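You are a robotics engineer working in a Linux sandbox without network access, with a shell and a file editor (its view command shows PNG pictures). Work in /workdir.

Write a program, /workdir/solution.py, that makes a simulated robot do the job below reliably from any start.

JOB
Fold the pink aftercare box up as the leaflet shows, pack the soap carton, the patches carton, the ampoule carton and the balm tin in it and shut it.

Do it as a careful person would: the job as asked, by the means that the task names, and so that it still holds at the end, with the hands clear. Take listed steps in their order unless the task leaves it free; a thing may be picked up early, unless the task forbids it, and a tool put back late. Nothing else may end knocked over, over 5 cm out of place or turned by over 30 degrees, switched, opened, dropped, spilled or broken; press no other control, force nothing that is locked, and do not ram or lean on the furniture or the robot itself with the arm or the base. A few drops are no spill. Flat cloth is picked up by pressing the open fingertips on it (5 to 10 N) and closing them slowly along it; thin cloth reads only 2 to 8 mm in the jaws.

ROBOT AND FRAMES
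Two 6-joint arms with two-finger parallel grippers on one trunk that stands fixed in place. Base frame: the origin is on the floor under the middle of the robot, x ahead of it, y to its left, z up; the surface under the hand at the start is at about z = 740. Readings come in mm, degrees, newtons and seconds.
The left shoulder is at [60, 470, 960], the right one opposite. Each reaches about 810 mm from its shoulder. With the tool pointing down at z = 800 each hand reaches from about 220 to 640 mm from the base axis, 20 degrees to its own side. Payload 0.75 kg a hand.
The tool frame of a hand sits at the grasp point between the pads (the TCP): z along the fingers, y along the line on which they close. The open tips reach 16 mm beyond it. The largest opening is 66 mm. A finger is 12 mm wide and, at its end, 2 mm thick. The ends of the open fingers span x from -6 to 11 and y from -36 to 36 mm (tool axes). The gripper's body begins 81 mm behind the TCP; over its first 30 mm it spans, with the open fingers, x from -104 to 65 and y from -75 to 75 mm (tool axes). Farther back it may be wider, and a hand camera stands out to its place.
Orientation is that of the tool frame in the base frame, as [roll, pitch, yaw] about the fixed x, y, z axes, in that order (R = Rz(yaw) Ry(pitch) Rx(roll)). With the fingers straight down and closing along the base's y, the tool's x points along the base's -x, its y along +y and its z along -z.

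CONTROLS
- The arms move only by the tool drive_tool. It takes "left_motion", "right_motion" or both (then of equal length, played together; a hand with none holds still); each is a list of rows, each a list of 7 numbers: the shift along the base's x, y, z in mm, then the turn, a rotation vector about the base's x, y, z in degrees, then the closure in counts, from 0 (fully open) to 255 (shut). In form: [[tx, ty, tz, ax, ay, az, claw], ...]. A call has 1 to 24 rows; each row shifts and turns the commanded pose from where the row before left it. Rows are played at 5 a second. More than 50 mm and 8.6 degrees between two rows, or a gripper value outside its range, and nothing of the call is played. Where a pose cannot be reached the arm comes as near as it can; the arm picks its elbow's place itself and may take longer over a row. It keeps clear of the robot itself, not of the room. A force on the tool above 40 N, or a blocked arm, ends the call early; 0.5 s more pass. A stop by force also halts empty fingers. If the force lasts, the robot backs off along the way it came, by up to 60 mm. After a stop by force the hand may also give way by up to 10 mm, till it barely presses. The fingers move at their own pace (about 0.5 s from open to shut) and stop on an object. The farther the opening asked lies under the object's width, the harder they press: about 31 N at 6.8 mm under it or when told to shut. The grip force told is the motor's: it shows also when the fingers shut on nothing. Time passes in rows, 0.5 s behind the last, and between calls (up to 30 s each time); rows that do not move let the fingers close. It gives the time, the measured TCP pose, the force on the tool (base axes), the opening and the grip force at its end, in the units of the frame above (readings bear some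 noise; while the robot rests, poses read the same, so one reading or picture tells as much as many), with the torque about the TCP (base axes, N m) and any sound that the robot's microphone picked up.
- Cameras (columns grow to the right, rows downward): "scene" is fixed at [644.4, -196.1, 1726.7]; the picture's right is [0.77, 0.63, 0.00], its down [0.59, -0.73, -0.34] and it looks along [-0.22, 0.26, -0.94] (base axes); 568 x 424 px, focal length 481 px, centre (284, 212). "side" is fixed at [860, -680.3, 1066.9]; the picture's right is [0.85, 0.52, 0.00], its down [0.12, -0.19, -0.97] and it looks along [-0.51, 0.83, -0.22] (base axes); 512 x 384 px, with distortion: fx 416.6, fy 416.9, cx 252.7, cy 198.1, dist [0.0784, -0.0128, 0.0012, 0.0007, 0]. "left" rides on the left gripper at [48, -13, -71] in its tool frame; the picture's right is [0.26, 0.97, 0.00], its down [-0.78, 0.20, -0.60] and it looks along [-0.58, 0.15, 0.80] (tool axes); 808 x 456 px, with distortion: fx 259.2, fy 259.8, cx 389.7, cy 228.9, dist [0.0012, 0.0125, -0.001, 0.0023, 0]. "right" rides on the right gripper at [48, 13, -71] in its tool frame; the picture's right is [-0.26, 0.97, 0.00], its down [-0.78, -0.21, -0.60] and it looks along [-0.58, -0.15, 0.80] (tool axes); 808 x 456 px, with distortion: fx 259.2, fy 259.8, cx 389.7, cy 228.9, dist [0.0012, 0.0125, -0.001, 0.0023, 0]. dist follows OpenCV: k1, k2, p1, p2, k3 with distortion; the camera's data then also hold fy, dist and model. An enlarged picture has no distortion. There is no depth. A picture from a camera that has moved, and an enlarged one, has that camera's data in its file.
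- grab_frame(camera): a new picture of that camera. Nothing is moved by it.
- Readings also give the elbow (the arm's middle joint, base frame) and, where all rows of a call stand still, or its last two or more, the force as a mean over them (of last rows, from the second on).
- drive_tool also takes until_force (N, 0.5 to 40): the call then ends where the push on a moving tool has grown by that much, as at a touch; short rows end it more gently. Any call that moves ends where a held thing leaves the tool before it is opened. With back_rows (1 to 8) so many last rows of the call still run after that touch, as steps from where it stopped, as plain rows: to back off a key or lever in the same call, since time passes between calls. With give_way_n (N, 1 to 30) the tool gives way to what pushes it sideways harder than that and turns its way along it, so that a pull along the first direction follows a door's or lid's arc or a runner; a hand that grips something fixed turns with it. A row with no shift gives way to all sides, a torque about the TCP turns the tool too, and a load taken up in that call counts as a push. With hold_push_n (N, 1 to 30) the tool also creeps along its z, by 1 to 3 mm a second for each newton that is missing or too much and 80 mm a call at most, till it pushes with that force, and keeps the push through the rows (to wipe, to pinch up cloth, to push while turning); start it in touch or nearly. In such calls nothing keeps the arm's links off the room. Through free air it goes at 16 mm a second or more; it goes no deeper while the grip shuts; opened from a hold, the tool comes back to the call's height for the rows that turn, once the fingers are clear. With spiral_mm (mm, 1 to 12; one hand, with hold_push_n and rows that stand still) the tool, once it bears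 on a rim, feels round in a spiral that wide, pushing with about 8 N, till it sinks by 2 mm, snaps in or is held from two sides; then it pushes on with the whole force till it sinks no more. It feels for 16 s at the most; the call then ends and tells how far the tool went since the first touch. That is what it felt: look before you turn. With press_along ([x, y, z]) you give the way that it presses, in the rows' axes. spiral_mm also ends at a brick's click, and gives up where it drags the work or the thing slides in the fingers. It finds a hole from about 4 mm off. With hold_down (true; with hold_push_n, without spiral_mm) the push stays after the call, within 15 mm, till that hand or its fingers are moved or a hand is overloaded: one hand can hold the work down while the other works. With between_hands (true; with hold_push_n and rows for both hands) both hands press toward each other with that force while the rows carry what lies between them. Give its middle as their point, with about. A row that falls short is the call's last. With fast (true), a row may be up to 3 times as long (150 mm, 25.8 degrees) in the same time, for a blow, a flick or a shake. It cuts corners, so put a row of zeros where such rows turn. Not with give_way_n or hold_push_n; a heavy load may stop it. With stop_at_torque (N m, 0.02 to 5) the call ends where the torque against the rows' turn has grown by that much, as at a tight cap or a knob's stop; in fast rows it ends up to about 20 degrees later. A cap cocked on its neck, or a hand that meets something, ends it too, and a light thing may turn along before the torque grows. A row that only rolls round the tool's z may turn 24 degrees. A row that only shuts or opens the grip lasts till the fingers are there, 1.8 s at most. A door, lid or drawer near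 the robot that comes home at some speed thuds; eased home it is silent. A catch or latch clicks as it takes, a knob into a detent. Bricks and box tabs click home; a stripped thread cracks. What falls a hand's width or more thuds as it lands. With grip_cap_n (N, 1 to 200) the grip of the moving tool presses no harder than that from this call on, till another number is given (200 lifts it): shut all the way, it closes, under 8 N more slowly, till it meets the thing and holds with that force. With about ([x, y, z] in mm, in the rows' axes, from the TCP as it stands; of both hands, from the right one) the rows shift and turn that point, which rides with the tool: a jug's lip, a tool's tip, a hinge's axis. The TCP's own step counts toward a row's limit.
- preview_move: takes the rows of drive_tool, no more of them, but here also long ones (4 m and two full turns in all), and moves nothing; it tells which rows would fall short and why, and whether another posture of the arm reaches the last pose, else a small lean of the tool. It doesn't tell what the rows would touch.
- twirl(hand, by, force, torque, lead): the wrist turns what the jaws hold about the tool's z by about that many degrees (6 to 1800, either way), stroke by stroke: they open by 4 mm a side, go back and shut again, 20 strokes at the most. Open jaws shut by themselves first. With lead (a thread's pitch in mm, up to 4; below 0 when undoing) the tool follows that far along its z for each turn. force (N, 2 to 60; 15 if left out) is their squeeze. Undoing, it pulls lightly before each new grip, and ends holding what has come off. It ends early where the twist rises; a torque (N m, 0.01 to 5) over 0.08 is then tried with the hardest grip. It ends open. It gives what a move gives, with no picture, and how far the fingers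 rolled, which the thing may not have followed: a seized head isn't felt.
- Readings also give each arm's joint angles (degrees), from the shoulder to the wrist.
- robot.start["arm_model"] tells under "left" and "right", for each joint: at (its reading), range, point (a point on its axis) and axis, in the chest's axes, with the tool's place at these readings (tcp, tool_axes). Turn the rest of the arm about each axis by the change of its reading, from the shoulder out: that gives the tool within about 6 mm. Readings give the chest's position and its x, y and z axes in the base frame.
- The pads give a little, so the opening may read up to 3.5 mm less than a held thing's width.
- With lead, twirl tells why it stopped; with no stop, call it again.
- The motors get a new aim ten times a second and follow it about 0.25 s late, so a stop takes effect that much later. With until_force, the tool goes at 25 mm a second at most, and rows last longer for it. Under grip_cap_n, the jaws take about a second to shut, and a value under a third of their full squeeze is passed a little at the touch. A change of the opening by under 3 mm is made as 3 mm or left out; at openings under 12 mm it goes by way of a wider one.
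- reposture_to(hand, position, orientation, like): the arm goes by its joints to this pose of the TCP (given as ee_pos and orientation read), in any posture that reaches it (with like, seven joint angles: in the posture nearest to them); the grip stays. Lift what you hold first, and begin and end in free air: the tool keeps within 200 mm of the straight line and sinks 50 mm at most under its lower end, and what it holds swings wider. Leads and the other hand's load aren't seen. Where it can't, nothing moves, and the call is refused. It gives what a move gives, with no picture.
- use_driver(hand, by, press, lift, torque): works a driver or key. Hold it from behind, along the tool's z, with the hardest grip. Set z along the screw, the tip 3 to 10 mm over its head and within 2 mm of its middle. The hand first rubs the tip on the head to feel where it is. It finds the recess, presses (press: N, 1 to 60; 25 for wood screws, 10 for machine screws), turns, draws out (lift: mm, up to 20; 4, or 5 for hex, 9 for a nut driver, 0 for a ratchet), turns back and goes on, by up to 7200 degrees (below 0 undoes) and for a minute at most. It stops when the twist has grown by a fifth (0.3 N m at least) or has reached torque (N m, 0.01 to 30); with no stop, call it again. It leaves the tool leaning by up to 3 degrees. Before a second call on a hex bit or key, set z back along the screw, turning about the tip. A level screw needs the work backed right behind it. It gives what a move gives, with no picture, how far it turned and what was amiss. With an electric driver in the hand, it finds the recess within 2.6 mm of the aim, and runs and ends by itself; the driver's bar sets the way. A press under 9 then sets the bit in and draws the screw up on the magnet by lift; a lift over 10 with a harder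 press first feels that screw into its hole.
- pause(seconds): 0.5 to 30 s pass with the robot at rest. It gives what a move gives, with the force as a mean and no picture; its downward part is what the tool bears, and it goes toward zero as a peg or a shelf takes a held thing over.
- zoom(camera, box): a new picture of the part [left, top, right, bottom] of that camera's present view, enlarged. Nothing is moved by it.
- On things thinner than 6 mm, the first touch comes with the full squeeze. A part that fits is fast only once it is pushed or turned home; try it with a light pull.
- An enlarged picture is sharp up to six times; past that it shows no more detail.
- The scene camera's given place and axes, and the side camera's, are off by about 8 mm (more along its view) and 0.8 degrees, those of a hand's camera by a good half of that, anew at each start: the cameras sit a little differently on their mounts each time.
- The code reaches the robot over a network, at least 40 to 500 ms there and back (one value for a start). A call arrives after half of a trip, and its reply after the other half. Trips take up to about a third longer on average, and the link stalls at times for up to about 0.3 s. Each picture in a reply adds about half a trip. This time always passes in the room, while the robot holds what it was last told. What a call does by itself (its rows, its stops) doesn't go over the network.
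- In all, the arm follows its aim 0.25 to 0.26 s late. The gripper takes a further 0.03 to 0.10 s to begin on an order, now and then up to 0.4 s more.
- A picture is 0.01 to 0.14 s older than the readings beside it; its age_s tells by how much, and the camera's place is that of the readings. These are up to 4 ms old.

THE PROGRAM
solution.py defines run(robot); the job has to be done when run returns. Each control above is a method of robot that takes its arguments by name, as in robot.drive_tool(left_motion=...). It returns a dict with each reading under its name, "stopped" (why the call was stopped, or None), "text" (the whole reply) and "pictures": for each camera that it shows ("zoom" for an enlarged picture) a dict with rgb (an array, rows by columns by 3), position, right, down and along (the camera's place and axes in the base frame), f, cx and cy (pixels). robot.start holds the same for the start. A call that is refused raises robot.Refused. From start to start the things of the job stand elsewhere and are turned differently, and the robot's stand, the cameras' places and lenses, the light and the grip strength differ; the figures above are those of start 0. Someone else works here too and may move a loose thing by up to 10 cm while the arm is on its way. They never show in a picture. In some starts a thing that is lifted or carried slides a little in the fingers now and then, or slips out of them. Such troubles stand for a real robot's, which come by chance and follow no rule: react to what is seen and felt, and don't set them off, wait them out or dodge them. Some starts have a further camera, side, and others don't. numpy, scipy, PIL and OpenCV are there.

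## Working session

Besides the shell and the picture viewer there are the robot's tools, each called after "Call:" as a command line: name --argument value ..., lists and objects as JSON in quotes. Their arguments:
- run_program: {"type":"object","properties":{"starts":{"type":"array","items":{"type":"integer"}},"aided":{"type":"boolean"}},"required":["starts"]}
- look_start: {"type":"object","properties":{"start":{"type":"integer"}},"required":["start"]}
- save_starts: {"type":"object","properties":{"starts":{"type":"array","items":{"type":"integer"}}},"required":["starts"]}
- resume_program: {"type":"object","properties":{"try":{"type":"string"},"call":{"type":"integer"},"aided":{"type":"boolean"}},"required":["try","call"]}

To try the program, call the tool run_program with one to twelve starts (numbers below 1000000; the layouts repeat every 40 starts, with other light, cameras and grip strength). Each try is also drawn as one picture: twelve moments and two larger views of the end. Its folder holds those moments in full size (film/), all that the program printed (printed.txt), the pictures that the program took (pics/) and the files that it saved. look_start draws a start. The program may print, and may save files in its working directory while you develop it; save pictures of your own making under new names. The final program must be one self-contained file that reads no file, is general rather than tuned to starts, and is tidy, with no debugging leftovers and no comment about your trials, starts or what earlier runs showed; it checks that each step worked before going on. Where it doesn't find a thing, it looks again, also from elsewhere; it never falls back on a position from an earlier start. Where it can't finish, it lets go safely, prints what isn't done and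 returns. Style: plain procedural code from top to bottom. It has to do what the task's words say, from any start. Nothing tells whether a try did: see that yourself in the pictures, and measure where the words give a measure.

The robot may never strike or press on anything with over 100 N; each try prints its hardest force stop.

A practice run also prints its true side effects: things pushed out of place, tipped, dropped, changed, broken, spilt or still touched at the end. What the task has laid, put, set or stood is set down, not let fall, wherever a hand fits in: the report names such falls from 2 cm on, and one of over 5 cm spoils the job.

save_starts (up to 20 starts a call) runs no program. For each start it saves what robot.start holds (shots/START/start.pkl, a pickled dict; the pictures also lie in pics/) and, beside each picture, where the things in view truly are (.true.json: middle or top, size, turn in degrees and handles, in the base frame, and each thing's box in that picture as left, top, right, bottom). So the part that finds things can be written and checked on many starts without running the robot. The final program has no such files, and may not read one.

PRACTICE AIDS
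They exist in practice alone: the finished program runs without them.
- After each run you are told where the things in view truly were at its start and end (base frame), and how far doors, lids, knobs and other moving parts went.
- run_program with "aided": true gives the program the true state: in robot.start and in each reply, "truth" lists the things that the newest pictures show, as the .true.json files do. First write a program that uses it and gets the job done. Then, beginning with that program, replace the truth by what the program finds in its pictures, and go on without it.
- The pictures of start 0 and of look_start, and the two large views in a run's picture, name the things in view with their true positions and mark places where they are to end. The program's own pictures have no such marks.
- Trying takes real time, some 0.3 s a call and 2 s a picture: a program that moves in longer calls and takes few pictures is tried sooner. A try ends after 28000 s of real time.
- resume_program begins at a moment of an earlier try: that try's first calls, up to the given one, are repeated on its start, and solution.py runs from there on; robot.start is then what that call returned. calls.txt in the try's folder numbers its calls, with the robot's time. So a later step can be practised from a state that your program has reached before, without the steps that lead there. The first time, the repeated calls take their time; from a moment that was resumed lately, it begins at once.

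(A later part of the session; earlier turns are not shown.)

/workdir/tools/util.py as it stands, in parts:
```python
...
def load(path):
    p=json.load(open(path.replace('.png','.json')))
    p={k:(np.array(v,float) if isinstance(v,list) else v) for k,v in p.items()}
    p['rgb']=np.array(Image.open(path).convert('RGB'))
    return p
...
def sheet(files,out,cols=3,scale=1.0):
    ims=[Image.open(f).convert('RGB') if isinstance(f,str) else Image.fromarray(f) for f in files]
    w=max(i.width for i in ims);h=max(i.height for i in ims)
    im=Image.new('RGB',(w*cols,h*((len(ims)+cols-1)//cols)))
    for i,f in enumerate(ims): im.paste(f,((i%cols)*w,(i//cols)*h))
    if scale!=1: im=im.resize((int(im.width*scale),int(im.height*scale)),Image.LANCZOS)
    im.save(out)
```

View /tmp/a.png

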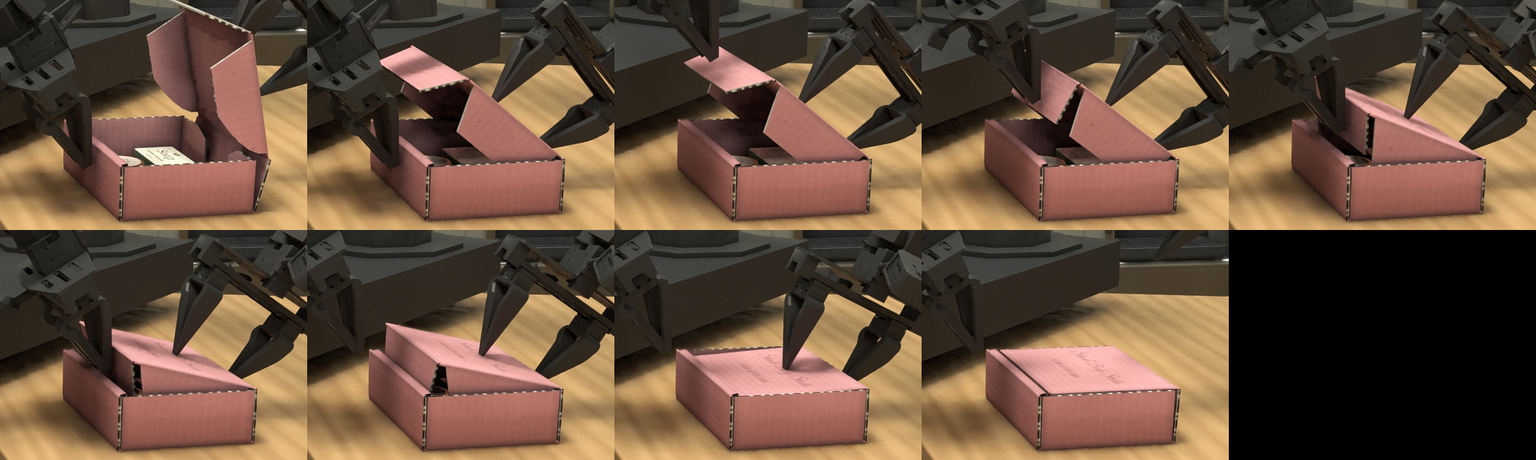

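```bash
cd /workdir && cp -r src src_exp && python - <<'E'
import sys,glob; sys.path.insert(0,'tools')
from util import *
import pickle
fs=[f'shots/{s}/pics/000_{c}.png' for s in (0,4,7,13,21,33) for c in ('left','right','scene')]
sheet(fs,'/tmp/a.png',6,0.33)
for s in range(0,40,3):
    o=[]
    for c in ('left','right','scene'):
        im=load(f'shots/{s}/pics/000_{c}.png')['rgb'].astype(np.float32); b=cv2.GaussianBlur(im,(0,0),1.5); l=np.log(b+12); k=l[...,0]+l[...,2]-2*l[...,1]; v=b.max(2)
        h,e=np.histogram(k[v>120],bins=np.arange(-.6,.8,.02)); h=np.convolve(h,[1,2,1],'same'); pk=[round(e[i]+.01,2) for i in range(1,len(h)-1) if h[i]>h[i-1] and h[i]>=h[i+1] and h[i]>h.max()*.03]
        o.append((pk,round(float(np.median(k[(v<70)])),2)))
    print(s,str(o).replace('np.float64',''))
L=pickle.load(open('runs/007_start5/log.pkl','rb')); print(type(L),len(L)); print([ (type(x), list(x.keys())[:8] if isinstance(x,dict) else [type(y) for y in x]) for x in (L[:2] if isinstance(L,list) else list(L.values())[:2])])
E
```

```text
0 [([(-0.09), (-0.01), (0.13), (0.29)], 0.0), ([(-0.21), (-0.09), (-0.01), (0.29)], -0.02), ([(-0.07), (0.11), (0.31), (0.43)], 0.01)]
3 [([(-0.13), (-0.05), (0.09), (0.29)], -0.03), ([(-0.13), (-0.05), (0.27)], -0.06), ([(-0.11), (-0.05), (0.29)], -0.01)]
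6 [([(-0.13), (-0.05), (0.27)], -0.03), ([(-0.25), (-0.03)], -0.02), ([(-0.05), (0.09), (0.29)], -0.03)]
9 [([(-0.15), (-0.03), (0.11), (0.19), (0.33), (0.37)], 0.01), ([(-0.21), (-0.09), (-0.01), (0.19), (0.27)], -0.01), ([(-0.11), (-0.01), (0.11), (0.27)], 0.01)]
12 [([(-0.09), (0.01), (0.13), (0.33)], 0.02), ([(-0.19), (-0.07), (0.01), (0.33)], 0.0), ([(-0.05), (0.01), (0.15), (0.35)], 0.04)]
15 [([(-0.09), (-0.01), (0.13), (0.25)], 0.0), ([(-0.19), (-0.07), (-0.01), (0.15), (0.37)], 0.01), ([(-0.11), (-0.03), (0.21)], -0.01)]
18 [([(-0.23), (-0.11), (0.13), (0.29)], 0.0), ([(-0.25), (-0.15), (-0.07), (0.11)], -0.04), ([(-0.17), (-0.09), (0.13), (0.23)], -0.06)]
21 [([(-0.13), (0.11), (0.27)], -0.01), ([(-0.25), (-0.13), (-0.05), (0.25)], -0.04), ([(-0.01), (0.11), (0.29)], 0.0)]
24 [([(-0.13), (0.09), (0.27)], -0.02), ([(-0.27), (-0.17), (-0.07), (0.25)], -0.07), ([(-0.11), (-0.03), (0.09), (0.29)], -0.01)]
27 [([(-0.11), (-0.03), (0.11), (0.31)], 0.01), ([(-0.15), (-0.07), (0.25)], -0.06), ([(-0.11), (-0.03), (0.09), (0.31)], -0.01)]
30 [([(-0.23), (-0.11), (0.11), (0.25)], 0.01), ([(-0.21), (-0.11), (-0.03), (0.23)], -0.01), ([(-0.21), (-0.09), (-0.01), (0.23)], 0.02)]
33 [([(-0.09), (-0.03), (0.29)], -0.0), ([(-0.23), (-0.11), (-0.03), (0.27)], -0.02), ([(-0.13), (-0.07), (0.25)], -0.02)]
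36 [([(-0.25), (-0.13), (0.13)], -0.01), ([(-0.25), (-0.15), (-0.07), (0.15)], -0.03), ([(-0.23), (-0.11), (-0.05), (0.17), (0.33), (0.39)], 0.0)]
39 [([(-0.21), (-0.11), (-0.01), (0.19), (0.31)], 0.0), ([(-0.23), (-0.11), (-0.03), (0.15), (0.23), (0.27)], -0.02), ([(-0.07), (-0.03), (0.13), (0.31)], 0.02)]
<class 'tuple'> 2Traceback (most recent call last):
  File "<stdin>", line 13, in <module>
AttributeError: 'tuple' object has no attribute 'values'
```

View /tmp/a.png

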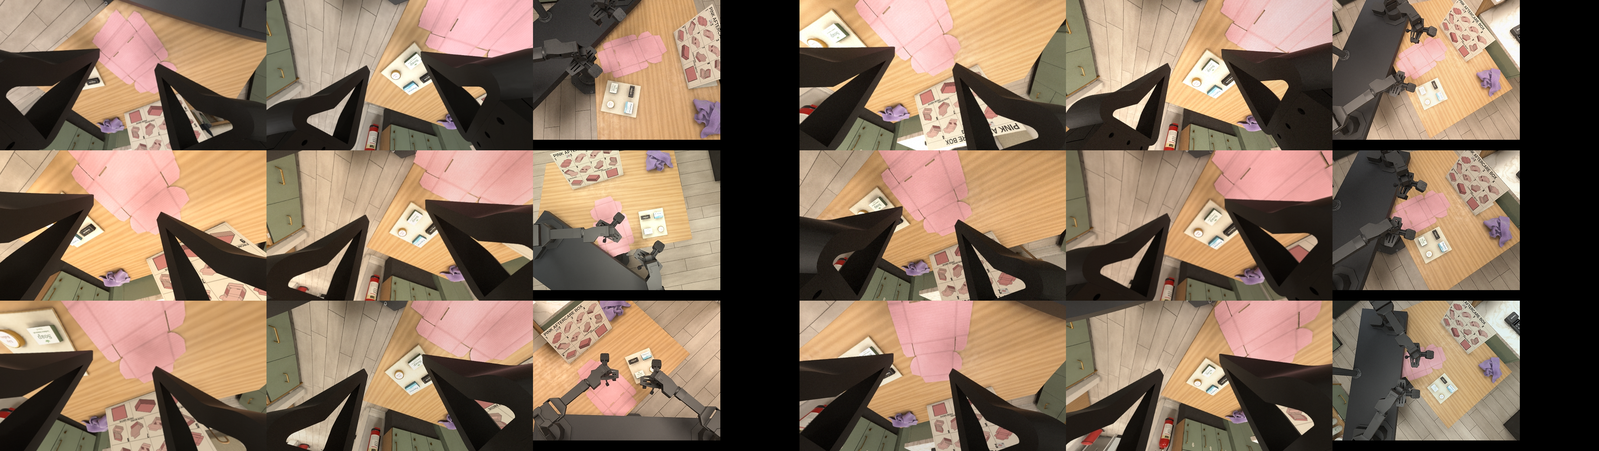

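```bash
cd /workdir && ls runs/009_start0/pics | grep png | tr '\n' ' '; python - <<'E'
import sys,glob; sys.path.insert(0,'tools')
from util import *
import pickle
L=pickle.load(open('runs/009_start0/log.pkl','rb')); print(type(L),len(L))
L7=pickle.load(open('runs/007_start5/log.pkl','rb')); print(type(L7[0]),len(L7[1]),type(L7[1][0]), [type(x) for x in L7[1][0]] if not isinstance(L7[1][0],dict) else L7[1][0].keys())
fs=sorted(glob.glob('runs/009_start0/pics/*zoom.png'))[:8]; sheet(fs,'/tmp/a.png',4,0.5)
E
grep -v BLOB runs/009_start0/solution.py | tail -22 | cut -c1-220
```

```text
000_left.png 000_right.png 000_scene.png 000_side.png 003_zoom.png 004_zoom.png 005_zoom.png 009_zoom.png 010_zoom.png 011_zoom.png 015_zoom.png 016_zoom.png 017_zoom.png 021_zoom.png 022_zoom.png 023_zoom.png <class 'tuple'> 2
<class 'dict'> 60 <class 'dict'> dict_keys(['stopped', 'text', 'clock', 'left_ee_pos', 'left_orientation', 'left_wrist_force', 'left_ft_torque', 'left_gripper_width', 'left_grip_force', 'left_joint angles', 'left_elbow', 'right_ee_pos', 'right_orientation', 'right_wrist_force', 'right_ft_torque', 'right_gripper_width', 'right_grip_force', 'right_joint angles', 'right_elbow', 'chest position', 'chest axes', 'truth', 'cmd', 'hand', 'tag'])
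        if np.abs(e).max()<0.01: break
        J=J*w[:,None]; d=np.linalg.solve(J.T@J+4*np.eye(6),J.T@e)
        q=np.clip(q+d*min(1,0.4/np.abs(d).max()),m['range'][:,0],m['range'][:,1])
    return q,np.linalg.norm(e)
def read_pose(r,h): return np.array(r[h+'_ee_pos']),Rot.from_euler('xyz',r[h+'_orientation'],degrees=True).as_matrix()
def read_q(r,h): return np.radians(r[h+'_joint angles'])[JOINTS]
def tool(z,x):
    z=unit(z);x=unit(np.asarray(x,float)-z*np.dot(x,z));return np.array([x,np.cross(z,x),z]).T
def run(robot):
    S=robot.start; sd=S['pictures']['side']; log=[]
    p=np.array([500,-290,1000.]); v=unit((p-sd['position'])*[1,1,0])
    for k,(x,claw) in enumerate([(v,0),(-v,255),(np.cross([0,0,1],v),255),(-np.cross([0,0,1],v),0)]):
        R=tool([0,0,-1],x)
        try: r=robot.reposture_to(hand='right',position=list(p),orientation=list(Rot.from_matrix(R).as_euler('xyz',degrees=True)))
        except robot.Refused as e: print(e); continue
        r=robot.drive_tool(right_motion=[[0]*6+[claw]]*4)
        for c,w in ((p+[0,0,30],60),(p+[0,0,110],170)):
            d=c-sd['position']; u=sd['f']*(d@sd['right'])/(d@sd['along'])+sd['cx']; vv=sd['f']*(d@sd['down'])/(d@sd['along'])+sd['cy']
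            z=robot.zoom(camera='side',box=[max(0,int(u-w)),max(0,int(vv-w*.75)),min(512,int(u+w)),int(vv+w*.75)])
            log.append((r,z['pictures']['zoom']))
        z=robot.zoom(camera='right',box=[270,110,510,245]); log.append((r,z['pictures']['zoom']))
    pickle.dump((S,log),open('log.pkl','wb'))
```

View /tmp/a.png

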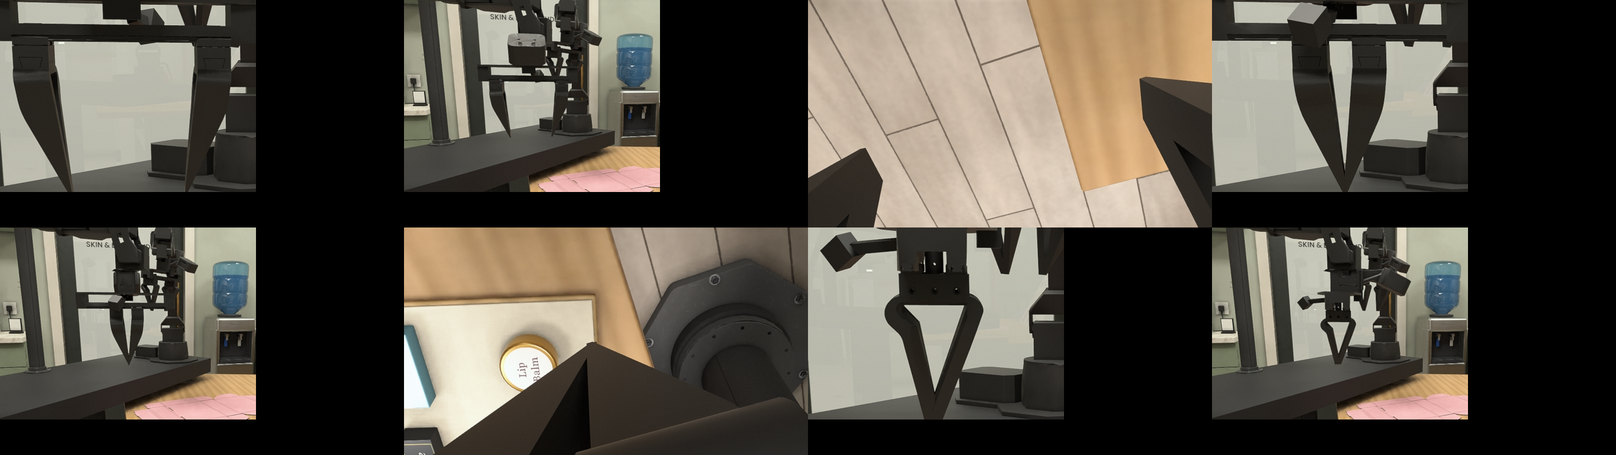

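```bash
mkdir -p /workdir/prog && cd /workdir/prog && cat > a_geometry.py <<'E'
"""Folds the pink mailer box, packs the four items into it and shuts it.

Lengths are in mm, forces in N, and angles in degrees unless they are joint angles (radians).
The box frame has its origin under the middle of the box's floor, x to the right, y toward the
lid and z up. The hand cameras are fitted to a model of the hinged card; that gives the box frame
as the looking arm sees it, and the angle of every crease.
"""
import re

import cv2
import numpy as np
from scipy.ndimage import map_coordinates
from scipy.spatial.transform import Rotation

HANDS = ('left', 'right')
TABLE = 740.0
UP = np.array([0.0, 0.0, 1.0])

state = {}   # the robot, its newest readings and what is known of the box and the items
arms = {}    # for each hand: kinematics, calibration and where it was last sent


class Trouble(Exception):
    """A step did not work out."""


# ---------------------------------------------------------------- geometry

def unit(v):
    v = np.asarray(v, float)
    return v / np.linalg.norm(v)


def sind(a):
    return np.sin(np.radians(a))


def cosd(a):
    return np.cos(np.radians(a))


def rotation(vector):
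    """The matrix of a rotation vector (radians)."""
    angle = np.sqrt(vector @ vector)
    if angle < 1e-12:
        return np.eye(3)
    x, y, z = vector / angle
    K = np.array([[0, -z, y], [z, 0, -x], [-y, x, 0]])
    return np.eye(3) + np.sin(angle) * K + (1 - np.cos(angle)) * K @ K


def rotation_vector(R):
    return Rotation.from_matrix(R).as_rotvec()


def turned(axis, degrees):
    return rotation(np.radians(degrees) * np.asarray(axis, float))


def orthonormal(columns):
    U, _, Vt = np.linalg.svd(np.array(columns, float).T)
    return U @ Vt


def tool_axes(z, x):
    """The tool's orientation with its fingers along z and its x axis as near to x as can be."""
    z = unit(z)
    x = unit(np.asarray(x, float) - z * np.dot(x, z))
    return np.array([x, np.cross(z, x), z]).T


def lean(toward_x, toward_y):
    """The direction of fingers that point down, and by these angles toward x and y."""
    return unit([np.tan(np.radians(toward_x)), np.tan(np.radians(toward_y)), -1])


def flat_frame(x, y, yaw):
    return turned(UP, yaw), np.array([x, y, TABLE])


def yaw_of(R):
    return np.degrees(np.arctan2(R[1, 0], R[0, 0]))


# ---------------------------------------------------------------- arm kinematics

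JOINTS = [0, 1, 3, 4, 5, 6]   # the readings hold one more joint, which never moves


def arm_model(start, hand):
    model = start['arm_model'][hand]
    chest = np.array([0, 0, 960.0])
    return dict(at=np.radians(model['at'])[JOINTS], range=np.radians(model['range'])[JOINTS],
                point=np.array(model['point'])[JOINTS] + chest,
                axis=np.array([unit(model['axis'][j]) for j in JOINTS]),
                tcp=np.array(model['tcp']) + chest, R=orthonormal(model['tool_axes']))


def chain(model, q):
    """The tool's place and orientation, the Jacobian and a point on each joint's axis."""
    R, t = np.eye(3), np.zeros(3)
    axes, points = np.empty((6, 3)), np.empty((6, 3))
    for j, (axis, point) in enumerate(zip(model['axis'], model['point'])):
        axes[j], points[j] = R @ axis, R @ point + t
        turn = rotation(axis * (q[j] - model['at'][j]))
        t = t + R @ (point - turn @ point)
        R = R @ turn
    p = R @ model['tcp'] + t
    return p, R @ model['R'], np.vstack([np.cross(axes, p - points).T, axes.T]), points


def solve_joints(model, p, R, q):
    """The joint angles near q that give this pose, and by how much they miss it."""
    q = np.array(q, float)
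    weight = np.array([1, 1, 1, 200, 200, 200.0])
    for _ in range(60):
        p_now, R_now, J, _ = chain(model, q)
        error = np.r_[p - p_now, rotation_vector(R @ R_now.T)] * weight
        if np.abs(error).max() < 0.01:
            break
        J = J * weight[:, None]
        step = np.linalg.solve(J.T @ J + 4 * np.eye(6), J.T @ error)
        q = np.clip(q + step * min(1, 0.4 / np.abs(step).max()), *model['range'].T)
    return q, np.linalg.norm(error)


def gravity_torque(model, q):
    """What the arm's own weight puts on each joint, in N m."""
    p, R, J, at = chain(model, q)
    masses = [(0.8, (at[1] + at[2]) / 2, 2), (0.45, (at[2] + at[3]) / 2, 3),
              (0.45, 0.7 * at[4] + 0.3 * at[3], 4), (0.15, at[5], 5),
              (0.75, p - 115 * R[:, 2] - 10 * R[:, 0], 6)]
    torque = np.zeros(6)
    for mass, centre, n in masses:
        arm = centre - at[:n]
        torque[:n] += 9.81e-3 * mass * (J[4, :n] * arm[:, 0] - J[3, :n] * arm[:, 1])
    return torque


# ---------------------------------------------------------------- the card

CARD = 2.5


def both_halves(half):
    return half + [(-x, y) for x, y in half[::-1]]


def mirrored(outline):
    return [(-x, y) for x, y in outline[::-1]]


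def ear_outline(sx, sy):
    points = [(88.9, 63.3), (134.2, 63.3), (134.2, 102.5), (124.3, 122.1), (88.9, 122.1)]
    return [(sx * x, sy * y) for x, y in points][::sx * sy]


SIDE = [(86.5, -63.3), (136.2, -63.3), (136.2, 63.3), (86.5, 63.3)]
WING = [(82.2, 124.3), (90, 126), (98.7, 131.8), (107, 141), (116.3, 155.6), (123.8, 171.1),
        (123.8, 217.2), (82.2, 234.2)]

# name: (parent, a point on the crease, the direction away from the crease, outline when flat)
PANELS = {
    'floor': (None, None, None, both_halves([(86.5, -66.5), (86.5, 66.5)])),
    'left side': ('floor', (-86.5, 0), (-1, 0), mirrored(SIDE)),
    'right side': ('floor', (86.5, 0), (1, 0), SIDE),
    'left front ear': ('left side', (0, -63.3), (0, -1), ear_outline(-1, -1)),
    'right front ear': ('right side', (0, -63.3), (0, -1), ear_outline(1, -1)),
    'left back ear': ('left side', (0, 63.3), (0, 1), ear_outline(-1, 1)),
    'right back ear': ('right side', (0, 63.3), (0, 1), ear_outline(1, 1)),
    'front wall': ('floor', (0, -66.5), (0, -1), both_halves([(87.3, -117.7), (87.3, -66.5)])),
    'wall top': ('front wall', (0, -117.7), (0, -1), both_halves([(83, -124.5), (83, -117.7)])),
    'inner wall': ('wall top', (0, -124.5), (0, -1), both_halves(
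        [(29.5, -173), (32.3, -176), (62.3, -176), (65, -173), (80, -173), (83, -124.5)])),
    'back wall': ('floor', (0, 66.5), (0, 1), both_halves([(85.8, 66.5), (85.8, 117.5)])),
    'lid': ('back wall', (0, 117.5), (0, 1), both_halves([(82.2, 117.5), (82.2, 240.7)])),
    'left wing': ('lid', (-82.2, 0), (-1, 0), mirrored(WING)),
    'right wing': ('lid', (82.2, 0), (1, 0), WING),
    'flap': ('lid', (0, 240.7), (0, 1), both_halves([(76.3, 240.7), (64.7, 283.7)])),
}
NAMES = list(PANELS)
CREASE_AXIS = {name: np.cross([*panel[2], 0], UP) for name, panel in PANELS.items() if panel[0]}


def ancestry(name):
    return [name] + ancestry(PANELS[name][0]) if name else []


# MOVES_WITH[i, j]: panel i moves when crease j is folded
MOVES_WITH = np.array([[other in ancestry(name) for other in NAMES] for name in NAMES])


def panel_frames(angles):
    """For each panel, the rotation and shift that take its flat points into the box frame."""
    R, t = np.empty((len(NAMES), 3, 3)), np.empty((len(NAMES), 3))
    R[0], t[0] = np.eye(3), UP * CARD / 2
    for i, name in enumerate(NAMES[1:], 1):
        parent, point = NAMES.index(PANELS[name][0]), np.array([*PANELS[name][1], 0])
        fold = turned(CREASE_AXIS[name], angles[name])
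        R[i], t[i] = R[parent] @ fold, t[parent] + R[parent] @ (point - fold @ point)
    return R, t


def blank_map():
    """A map of the flat blank at 4 pixels a mm that holds each panel's number, else -1."""
    numbers = np.full((2000, 1200), -1, np.int16)
    for i, panel in enumerate(PANELS.values()):
        corners = np.round((np.array(panel[3]) + (150, 200)) * 4).astype(np.int32)
        cv2.fillPoly(numbers, [corners], i)
    return numbers


BLANK_MAP = blank_map()


def panel_at(xy):
    column = np.clip((xy[..., 0] + 150) * 4 + 0.5, 0, 1199).astype(int)
    row = np.clip((xy[..., 1] + 200) * 4 + 0.5, 0, 1999).astype(int)
    return BLANK_MAP[row, column]


def outline_samples():
    """Points along all outlines: their panel, flat place, outward normal, and whether it is a cut."""
    panel, place, normal = [], [], []
    for i, (_, _, _, outline) in enumerate(PANELS.values()):
        for a, b in zip(np.array(outline, float), np.roll(outline, -1, axis=0)):
            length = np.linalg.norm(b - a)
            if length < 7.5:
                continue
            along = (b - a) / length
            for s in np.linspace(2.5, length - 2.5, int(length / 4) + 1):
                panel.append(i)
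                place.append([*(a + s * along), 0])
                normal.append([along[1], -along[0], 0])
    place, normal = np.array(place), np.array(normal)
    return np.array(panel), place, normal, panel_at(place + normal) < 0


def face_samples():
    """Points all over the faces: their panel and flat place."""
    place = np.array([(x, y, 0) for x in np.arange(-132, 133, 12.0) for y in np.arange(-170, 283, 12.0)])
    panel = panel_at(place)
    return panel[panel >= 0], place[panel >= 0]


EDGE_PANEL, EDGE_PLACE, EDGE_NORMAL, EDGE_CUT = outline_samples()
FACE_PANEL, FACE_PLACE = face_samples()


def placed(frames, panel, points):
    return np.einsum('nij,nj->ni', frames[0][panel], points) + frames[1][panel]


def first_hit(frames, eye, rays, panels=range(len(NAMES))):
    """The number of the panel that each ray from the eye meets first, else -1."""
    hit, depth = np.full(len(rays), -1), np.full(len(rays), np.inf)
    for i in panels:
        origin, way = (eye - frames[1][i]) @ frames[0][i], rays @ frames[0][i]
        s = (np.sign(origin[2]) * CARD / 2 - origin[2]) / (way[:, 2] + 1e-9)
        nearer = (s > 0) & (s < depth) & (panel_at(origin[:2] + s[:, None] * way[:, :2]) == i)
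        hit[nearer], depth[nearer] = i, s[nearer]
    return hit

E
cat > b_vision.py <<'E'

# ---------------------------------------------------------------- pictures

def to_pixels(view, points):
    """Where points given in the camera's axes show, and whether they lie within the picture."""
    depth = np.maximum(points[..., 2], 1.0)
    x, y = np.clip(points[..., 0] / depth, -3, 3), np.clip(points[..., 1] / depth, -3, 3)
    k1, k2, p1, p2, k3 = view['dist']
    r2 = x * x + y * y
    radial = 1 + r2 * (k1 + r2 * (k2 + r2 * k3))
    u = view['f'] * (x * radial + 2 * p1 * x * y + p2 * (r2 + 2 * x * x)) + view['cx']
    v = view['fy'] * (y * radial + 2 * p2 * x * y + p1 * (r2 + 2 * y * y)) + view['cy']
    height, width = view['rgb'].shape[:2]
    inside = (points[..., 2] > 15) & (r2 < 3.6) & (u > 3) & (u < width - 4) & (v > 3) & (v < height - 4)
    return np.stack([u, v], -1), inside


def to_rays(view, pixels):
    matrix = np.array([[view['f'], 0, view['cx']], [0, view['fy'], view['cy']], [0, 0, 1]])
    xy = cv2.undistortPoints(np.asarray(pixels, float).reshape(-1, 1, 2), matrix, view['dist'])[:, 0]
    return np.c_[xy, np.ones(len(xy))]


def sample(image, pixels):
    return map_coordinates(image, [pixels[..., 1], pixels[..., 0]], order=1, mode='nearest')


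def make_view(picture, R, t):
    """A picture with its camera's axes and place, and the maps that the fits work on."""
    view = dict(rgb=picture['rgb'], R=R, t=t, f=picture['f'], fy=picture.get('fy', picture['f']),
                cx=picture['cx'], cy=picture['cy'], dist=np.array(picture.get('dist', [0.0] * 5), float))
    smooth = cv2.GaussianBlur(picture['rgb'].astype(np.float32), (0, 0), 0.8)
    red, green, blue = np.moveaxis(smooth, 2, 0)
    view['light'] = light = smooth.max(2)
    # about 1 for the card, lit or shaded, and about 0 for wood and greys
    view['pink'] = np.clip((red + blue - 2 * green) / (light - smooth.min(2) + 15), 0, 0.9)
    view['pink'][blue > red] = 0
    # the robot's own dark parts hide what is behind them
    dark = (light < 0.36 * np.percentile(light, 85)) & (cv2.blur(red - green, (5, 5)) < 0.25 * light + 4)
    dark = cv2.morphologyEx(dark.astype(np.uint8), cv2.MORPH_OPEN, np.ones((9, 9), np.uint8))
    view['open'] = 1 - cv2.dilate(dark, np.ones((7, 7), np.uint8)).astype(np.float32)
    view['card'] = np.clip((view['pink'] - 0.4) / 0.15, -1, 1) * view['open']
    return view


def find_steps(image, valid, pixels, normals, reach):
    """Along each normal, the offset and the size of the best drop in the image within the reach."""
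    s = np.arange(-reach - 1.5, reach + 1.6, 0.5)
    line = pixels[:, None] + normals[:, None] * s[:, None]
    value, usable = sample(image, line), sample(valid, line) > 0.99
    drop = np.maximum(value[:, :-6] - value[:, 6:], 0) * (usable[:, :-6] & usable[:, 6:])
    s = s[3:-3]
    best = np.argmax(drop * (1 - 0.5 * (s / reach) ** 2), 1)
    weight = drop ** 2 * np.exp(-0.5 * ((s - s[best][:, None]) / 1.5) ** 2) + 1e-12
    return (weight * s).sum(1) / weight.sum(1), drop[np.arange(len(best)), best]


def edge_normals(view, points, along, outward):
    """Pixels of edge points (camera axes), whether they show, and the edges' normals in the picture."""
    pixels, inside = to_pixels(view, points)
    tangent = to_pixels(view, points + 0.5 * along)[0] - pixels
    normals = tangent[:, ::-1] * (1, -1) / (np.linalg.norm(tangent, axis=1)[:, None] + 1e-9)
    side = ((to_pixels(view, points + 0.5 * outward)[0] - pixels) * normals).sum(1)
    return pixels, inside, normals * np.sign(side)[:, None]


def normal_gradient(view, points, normals):
    """How far an edge shifts in the picture, across itself, per mm that its point moves."""
    pixels = to_pixels(view, points)[0]
    return np.stack([((to_pixels(view, points + 0.1 * step)[0] - pixels) * normals).sum(1) * 10
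                     for step in np.eye(3)], 1)


# ---------------------------------------------------------------- seeing the box

def camera_in(box, view):
    return box[0].T @ view['R'], (view['t'] - box[1]) @ box[0]


def box_edges(view, box, frames):
    """The edge points at which pink should give way to something else in this view."""
    R, eye = camera_in(box, view)
    face = frames[0][EDGE_PANEL, :, 2]
    outward = np.einsum('nij,nj->ni', frames[0][EDGE_PANEL], EDGE_NORMAL)
    points = placed(frames, EDGE_PANEL, EDGE_PLACE)
    sight = eye - points
    sight /= np.linalg.norm(sight, axis=1)[:, None]
    facing = (sight * face).sum(1)
    points = points + face * np.sign(facing)[:, None] * CARD / 2
    pixels, inside, normals = edge_normals(view, (points - eye) @ R, np.cross(face, outward) @ R, outward @ R)
    keep = inside & (np.abs(facing) > 0.12) & (sample(view['open'], pixels) > 0.99)
    if not keep.any():
        return points[keep], pixels[keep], normals[keep], EDGE_PANEL[keep]
    points, pixels, normals, panel = points[keep], pixels[keep], normals[keep], EDGE_PANEL[keep]
    cut_shows = (EDGE_CUT & ((sight * outward).sum(1) > 0.4))[keep]
    within = first_hit(frames, eye, to_rays(view, pixels - 2 * normals) @ R.T)
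    beyond = first_hit(frames, eye, to_rays(view, pixels + 5 * normals) @ R.T)
    keep = (within == panel) & ((beyond < 0) | cut_shows)
    return points[keep], pixels[keep], normals[keep], panel[keep]


def search_box(view, box, angles, shift, turn):
    """The box frame, within this shift and turn on the table, that best covers the pink."""
    points = placed(panel_frames(angles), FACE_PANEL, FACE_PLACE)
    centre = points.mean(0) * (1, 1, 0)
    for step, thin in ((12, 3), (5, 1), (2, 1)):
        card = cv2.GaussianBlur(view['card'], (0, 0), step / 3)
        card = np.where(card < 0, 1.5 * card, card)
        R, eye = camera_in(box, view)
        offsets = np.arange(-(shift // step), shift // step + 1) * step
        shifts = np.array([(x, y, 0) for x in offsets for y in offsets], float)
        best = (-np.inf, None, None)
        for yaw in np.arange(-(turn // (step / 2.5)), turn // (step / 2.5) + 1) * step / 2.5:
            moved = (points[::thin] - centre) @ turned(UP, yaw).T + centre
            pixels, inside = to_pixels(view, ((moved - eye) @ R)[None] + (shifts @ R)[:, None])
            pixels = (pixels * inside[..., None] + 0.5).astype(int)
            score = (card[pixels[..., 1], pixels[..., 0]] * inside).sum(1)
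            score -= 0.02 * (np.linalg.norm(shifts, axis=1) + 2.5 * abs(yaw)) / thin
            if score.max() > best[0]:
                best = (score.max(), yaw, shifts[score.argmax()])
        spin = turned(UP, best[1])
        box = (box[0] @ spin, box[1] + box[0] @ (best[2] + centre - spin @ centre))
        shift, turn = step + 3, step / 2.5 + 1.3
    return box


def pixel_grid(view, box):
    """Rays through a coarse grid of pixels, in the box frame, and how pink each of them is."""
    height, width = view['card'].shape
    v, u = np.mgrid[4:height:7, 4:width:7].reshape(2, -1)
    known = view['open'][v, u] > 0
    u, v = u[known], v[known]
    return to_rays(view, np.c_[u, v]) @ camera_in(box, view)[0].T, view['card'][v, u]


def search_angle(view, box, angles, name, span):
    """The angle of this crease, within the span of its present value, that best explains the view."""
    eye = camera_in(box, view)[1]
    rays, card = pixel_grid(view, box)
    moving = MOVES_WITH[:, NAMES.index(name)]
    free = first_hit(panel_frames(angles), eye, rays, np.flatnonzero(~moving)) < 0
    rays, card = rays[free], card[free]
    tries = np.arange(max(-6, angles[name] - span), angles[name] + span + 0.1, 2.5)
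    scores = []
    for angle in tries:
        frames = panel_frames({**angles, name: angle})
        covered = card[first_hit(frames, eye, rays, np.flatnonzero(moving)) >= 0].sum()
        _, pixels, normals, panel = box_edges(view, box, frames)
        mine = moving[panel]
        drop = find_steps(view['pink'], view['open'], pixels[mine], normals[mine], 3)[1]
        scores.append(covered + 3 * (np.minimum(drop, 0.4) - 0.1).sum() - abs(angle - angles[name]) / span)
    return tries[np.argmax(scores)]


def fit_box(view, box, angles, doubt, reaches=(9, 6, 4, 3, 3), sway=(3.0, 1.0)):
    """Fits the box frame and the creases to the card's edges.

    doubt gives the spread of each crease that may be fitted, sway that of the frame's height and tilt.
    Returns the frame, the angles, their spreads and the number and share of the edge points found.
    """
    names = list(doubt)
    index = [NAMES.index(name) for name in names]
    angles, (R, t) = dict(angles), box
    stiffness = 1 / np.array([8, 8, sway[0], sway[1], sway[1], 3] + [doubt[name] for name in names]) ** 2
    moved = np.zeros(len(stiffness))
    for reach in reaches:
        frames = panel_frames(angles)
        points, pixels, normals, panel = box_edges(view, (R, t), frames)
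        if len(points) < 10:
            return dict(box=(R, t), angles=angles, spread=dict(doubt), found=0, share=0.0, sure=np.inf)
        offset, drop = find_steps(view['pink'], view['open'], pixels, normals, reach)
        R_camera, eye = camera_in((R, t), view)
        gradient = normal_gradient(view, (points - eye) @ R_camera, normals) @ R_camera.T
        columns = [gradient, np.radians(np.cross(points, gradient))]
        for name, j in zip(names, index):
            lever = points - frames[0][j] @ [*PANELS[name][1], 0] - frames[1][j]
            swing = np.cross(frames[0][j] @ CREASE_AXIS[name], lever)
            columns.append((np.radians((swing * gradient).sum(1)) * MOVES_WITH[panel, j])[:, None])
        J = np.hstack(columns)
        step = np.zeros(len(moved))
        for k in range(5):
            miss = offset - J @ step
            weight = 0.25 * (drop > 0.15) / (1 + (miss / max(0.8, reach / (1 + k))) ** 2)
            normal = J.T @ (J * weight[:, None]) + np.diag(stiffness)
            step = np.linalg.solve(normal, J.T @ (weight * offset) - stiffness * moved)
        moved += step
        R, t = R @ rotation(np.radians(step[3:6])), t + R @ step[:3]
        for name, change in zip(names, step[6:]):
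            angles[name] += change
    spread = np.sqrt(np.diag(np.linalg.inv(normal)))
    found = (drop > 0.15) & (np.abs(miss) < 2)
    return dict(box=(R, t), angles=angles, spread=dict(zip(names, spread[6:])), found=int(found.sum()),
                share=found.mean(), sure=max(spread[0], spread[1]), normal=normal[:6, :6])

E
cat > ../tools/vt.py <<'E'
# vision test helpers
import sys,glob,json,pickle,time; sys.path.insert(0,'/workdir/tools')
import util
for f in sorted(glob.glob('/workdir/prog/[a-z]_*.py')): exec(open(f).read())
def axes(p): return orthonormal([p['right'],p['down'],p['along']])
def draw(view,fit):
    im=view['rgb'].copy(); im[view['open']==0]//=2; im[...,2][view['open']==0]+=60
    pts,pix,n,pan=box_edges(view,fit['box'],panel_frames(fit['angles']))
    if len(pts):
        off,drop=find_steps(view['pink'],view['open'],pix,n,3)
        for p,o,d in zip(pix,off,drop): cv2.circle(im,(int(p[0]+.5),int(p[1]+.5)),2,(0,140,0) if d>.15 and abs(o)<2 else (0,0,255),-1)
    return im
FLAT={n:0. for n in NAMES[1:]}
E
cd /workdir && cat > /tmp/t1.py <<'E'
exec(open('/workdir/tools/vt.py').read())
ims=[]
for s in range(40):
    for h in HANDS:
        f=f'/workdir/shots/{s}/pics/000_{h}.png'; p=util.load(f); v=make_view(p,axes(p),p['position'])
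        T=[t for g in glob.glob(f'/workdir/shots/{s}/pics/*.true.json') for t in (lambda j:j if isinstance(j,list) else j['things'])(json.load(open(g))) if t['name']=='pink aftercare box'][0]
        t0=time.time(); b=search_box(v,flat_frame(340,125,-46),FLAT,110,45); t1=time.time(); r=fit_box(v,b,FLAT,{},(20,14,9,6,4,3,3),(15,4)); 
        if s%4==0 or r['share']<.9: print(s,h,(r['box'][1]-T['centre']).round(),round(yaw_of(r['box'][0])-T['yaw'],1),r['found'],round(r['share'],2),round(r['sure'],2),round(t1-t0,2),round(time.time()-t1,2))
        if (r['share']<.9 and r['found']>60 or s in(0,18)) and len(ims)<9: ims.append(draw(v,r))
util.sheet(ims,'/tmp/a.png',3,0.65)
E
python /tmp/t1.py
```

```text
0 left [17. 16.  5.] 0.3 308 0.94 0.37 0.1 0.04
0 right [-5. -9. -6.] 1.8 84 0.99 1.93 0.09 0.02
1 right [-4.  2. -8.] 0.1 49 0.86 2.36 0.09 0.02
2 right [-6.  3. -0.] 0.6 86 0.75 3.81 0.09 0.02
4 left [-11. -17.   5.] -1.6 253 0.99 0.65 0.1 0.03
4 right [-10.   1.  -6.] 1.5 63 0.72 2.16 0.09 0.02
5 right [ 2. 36. -1.] -25.0 0 0.0 inf 0.1 0.0
6 right [-96.  67.  -1.] -23.4 0 0.0 inf 0.1 0.0
7 right [5. 9. 5.] 0.4 86 0.52 1.27 0.1 0.03
8 left [20. -4. -4.] -3.5 230 0.99 0.73 0.1 0.03
8 right [ -2. -12.  -8.] 0.7 78 0.83 2.53 0.1 0.02
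10 right [ -8. -10.  -7.] 4.5 91 0.65 2.81 0.1 0.02
11 right [-75.  28.   6.] -44.4 15 0.17 6.43 0.1 0.02
12 left [10. 26.  6.] -2.1 258 1.0 0.48 0.1 0.03
12 right [-6.  6.  5.] 1.6 135 0.99 2.18 0.1 0.02
13 right [10.  7.  6.] 27.6 13 0.27 3.24 0.09 0.02
14 right [10. -6. -1.] -1.5 72 0.56 0.76 0.1 0.03
16 left [-7. -6.  2.] 0.7 228 1.0 0.81 0.09 0.03
16 right [-15.  -3.   3.] 0.9 91 0.99 4.87 0.09 0.02
17 right [-186.   -9.   -5.] 37.4 1 0.02 8.0 0.09 0.02
18 right [11. 25. -3.] -0.5 93 0.86 4.1 0.09 0.02
19 right [-8.  5.  1.] 31.8 27 0.19 3.76 0.11 0.03
20 left [ 2. 12. -7.] -1.2 227 0.99 0.44 0.11 0.03
20 right [-41. -38.  12.] -9.3 50 0.35 1.82 0.1 0.02
23 right [ 56.  86. -22.] 53.4 10 0.09 6.22 0.09 0.02
24 left [-1.  1.  1.] 2.0 240 1.0 0.61 0.09 0.03
24 right [17. -5. -8.] 0.1 139 0.97 0.9 0.09 0.02
25 right [-24.  -0.   7.] 1.1 43 0.81 7.24 0.09 0.02
26 right [ 3. 21. -1.] 33.1 12 0.23 5.09 0.09 0.02
28 left [ 6.  9. -4.] -0.6 289 0.99 0.45 0.09 0.03
28 right [-6. 17. 12.] -1.1 104 0.64 1.35 0.1 0.03
30 right [4. 6. 5.] -4.8 126 0.85 0.64 0.09 0.02
32 left [-9.  9.  2.] 2.0 239 1.0 0.56 0.1 0.03
32 right [38.  5. -1.] -11.0 0 0.0 inf 0.09 0.0
34 right [-126.  -30.   -7.] -2.1 1 0.01 8.0 0.1 0.02
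36 left [-3. 12.  6.] -0.3 261 0.89 0.59 0.08 0.03
36 right [10. -9. -1.] -2.1 75 0.71 1.9 0.09 0.02
```

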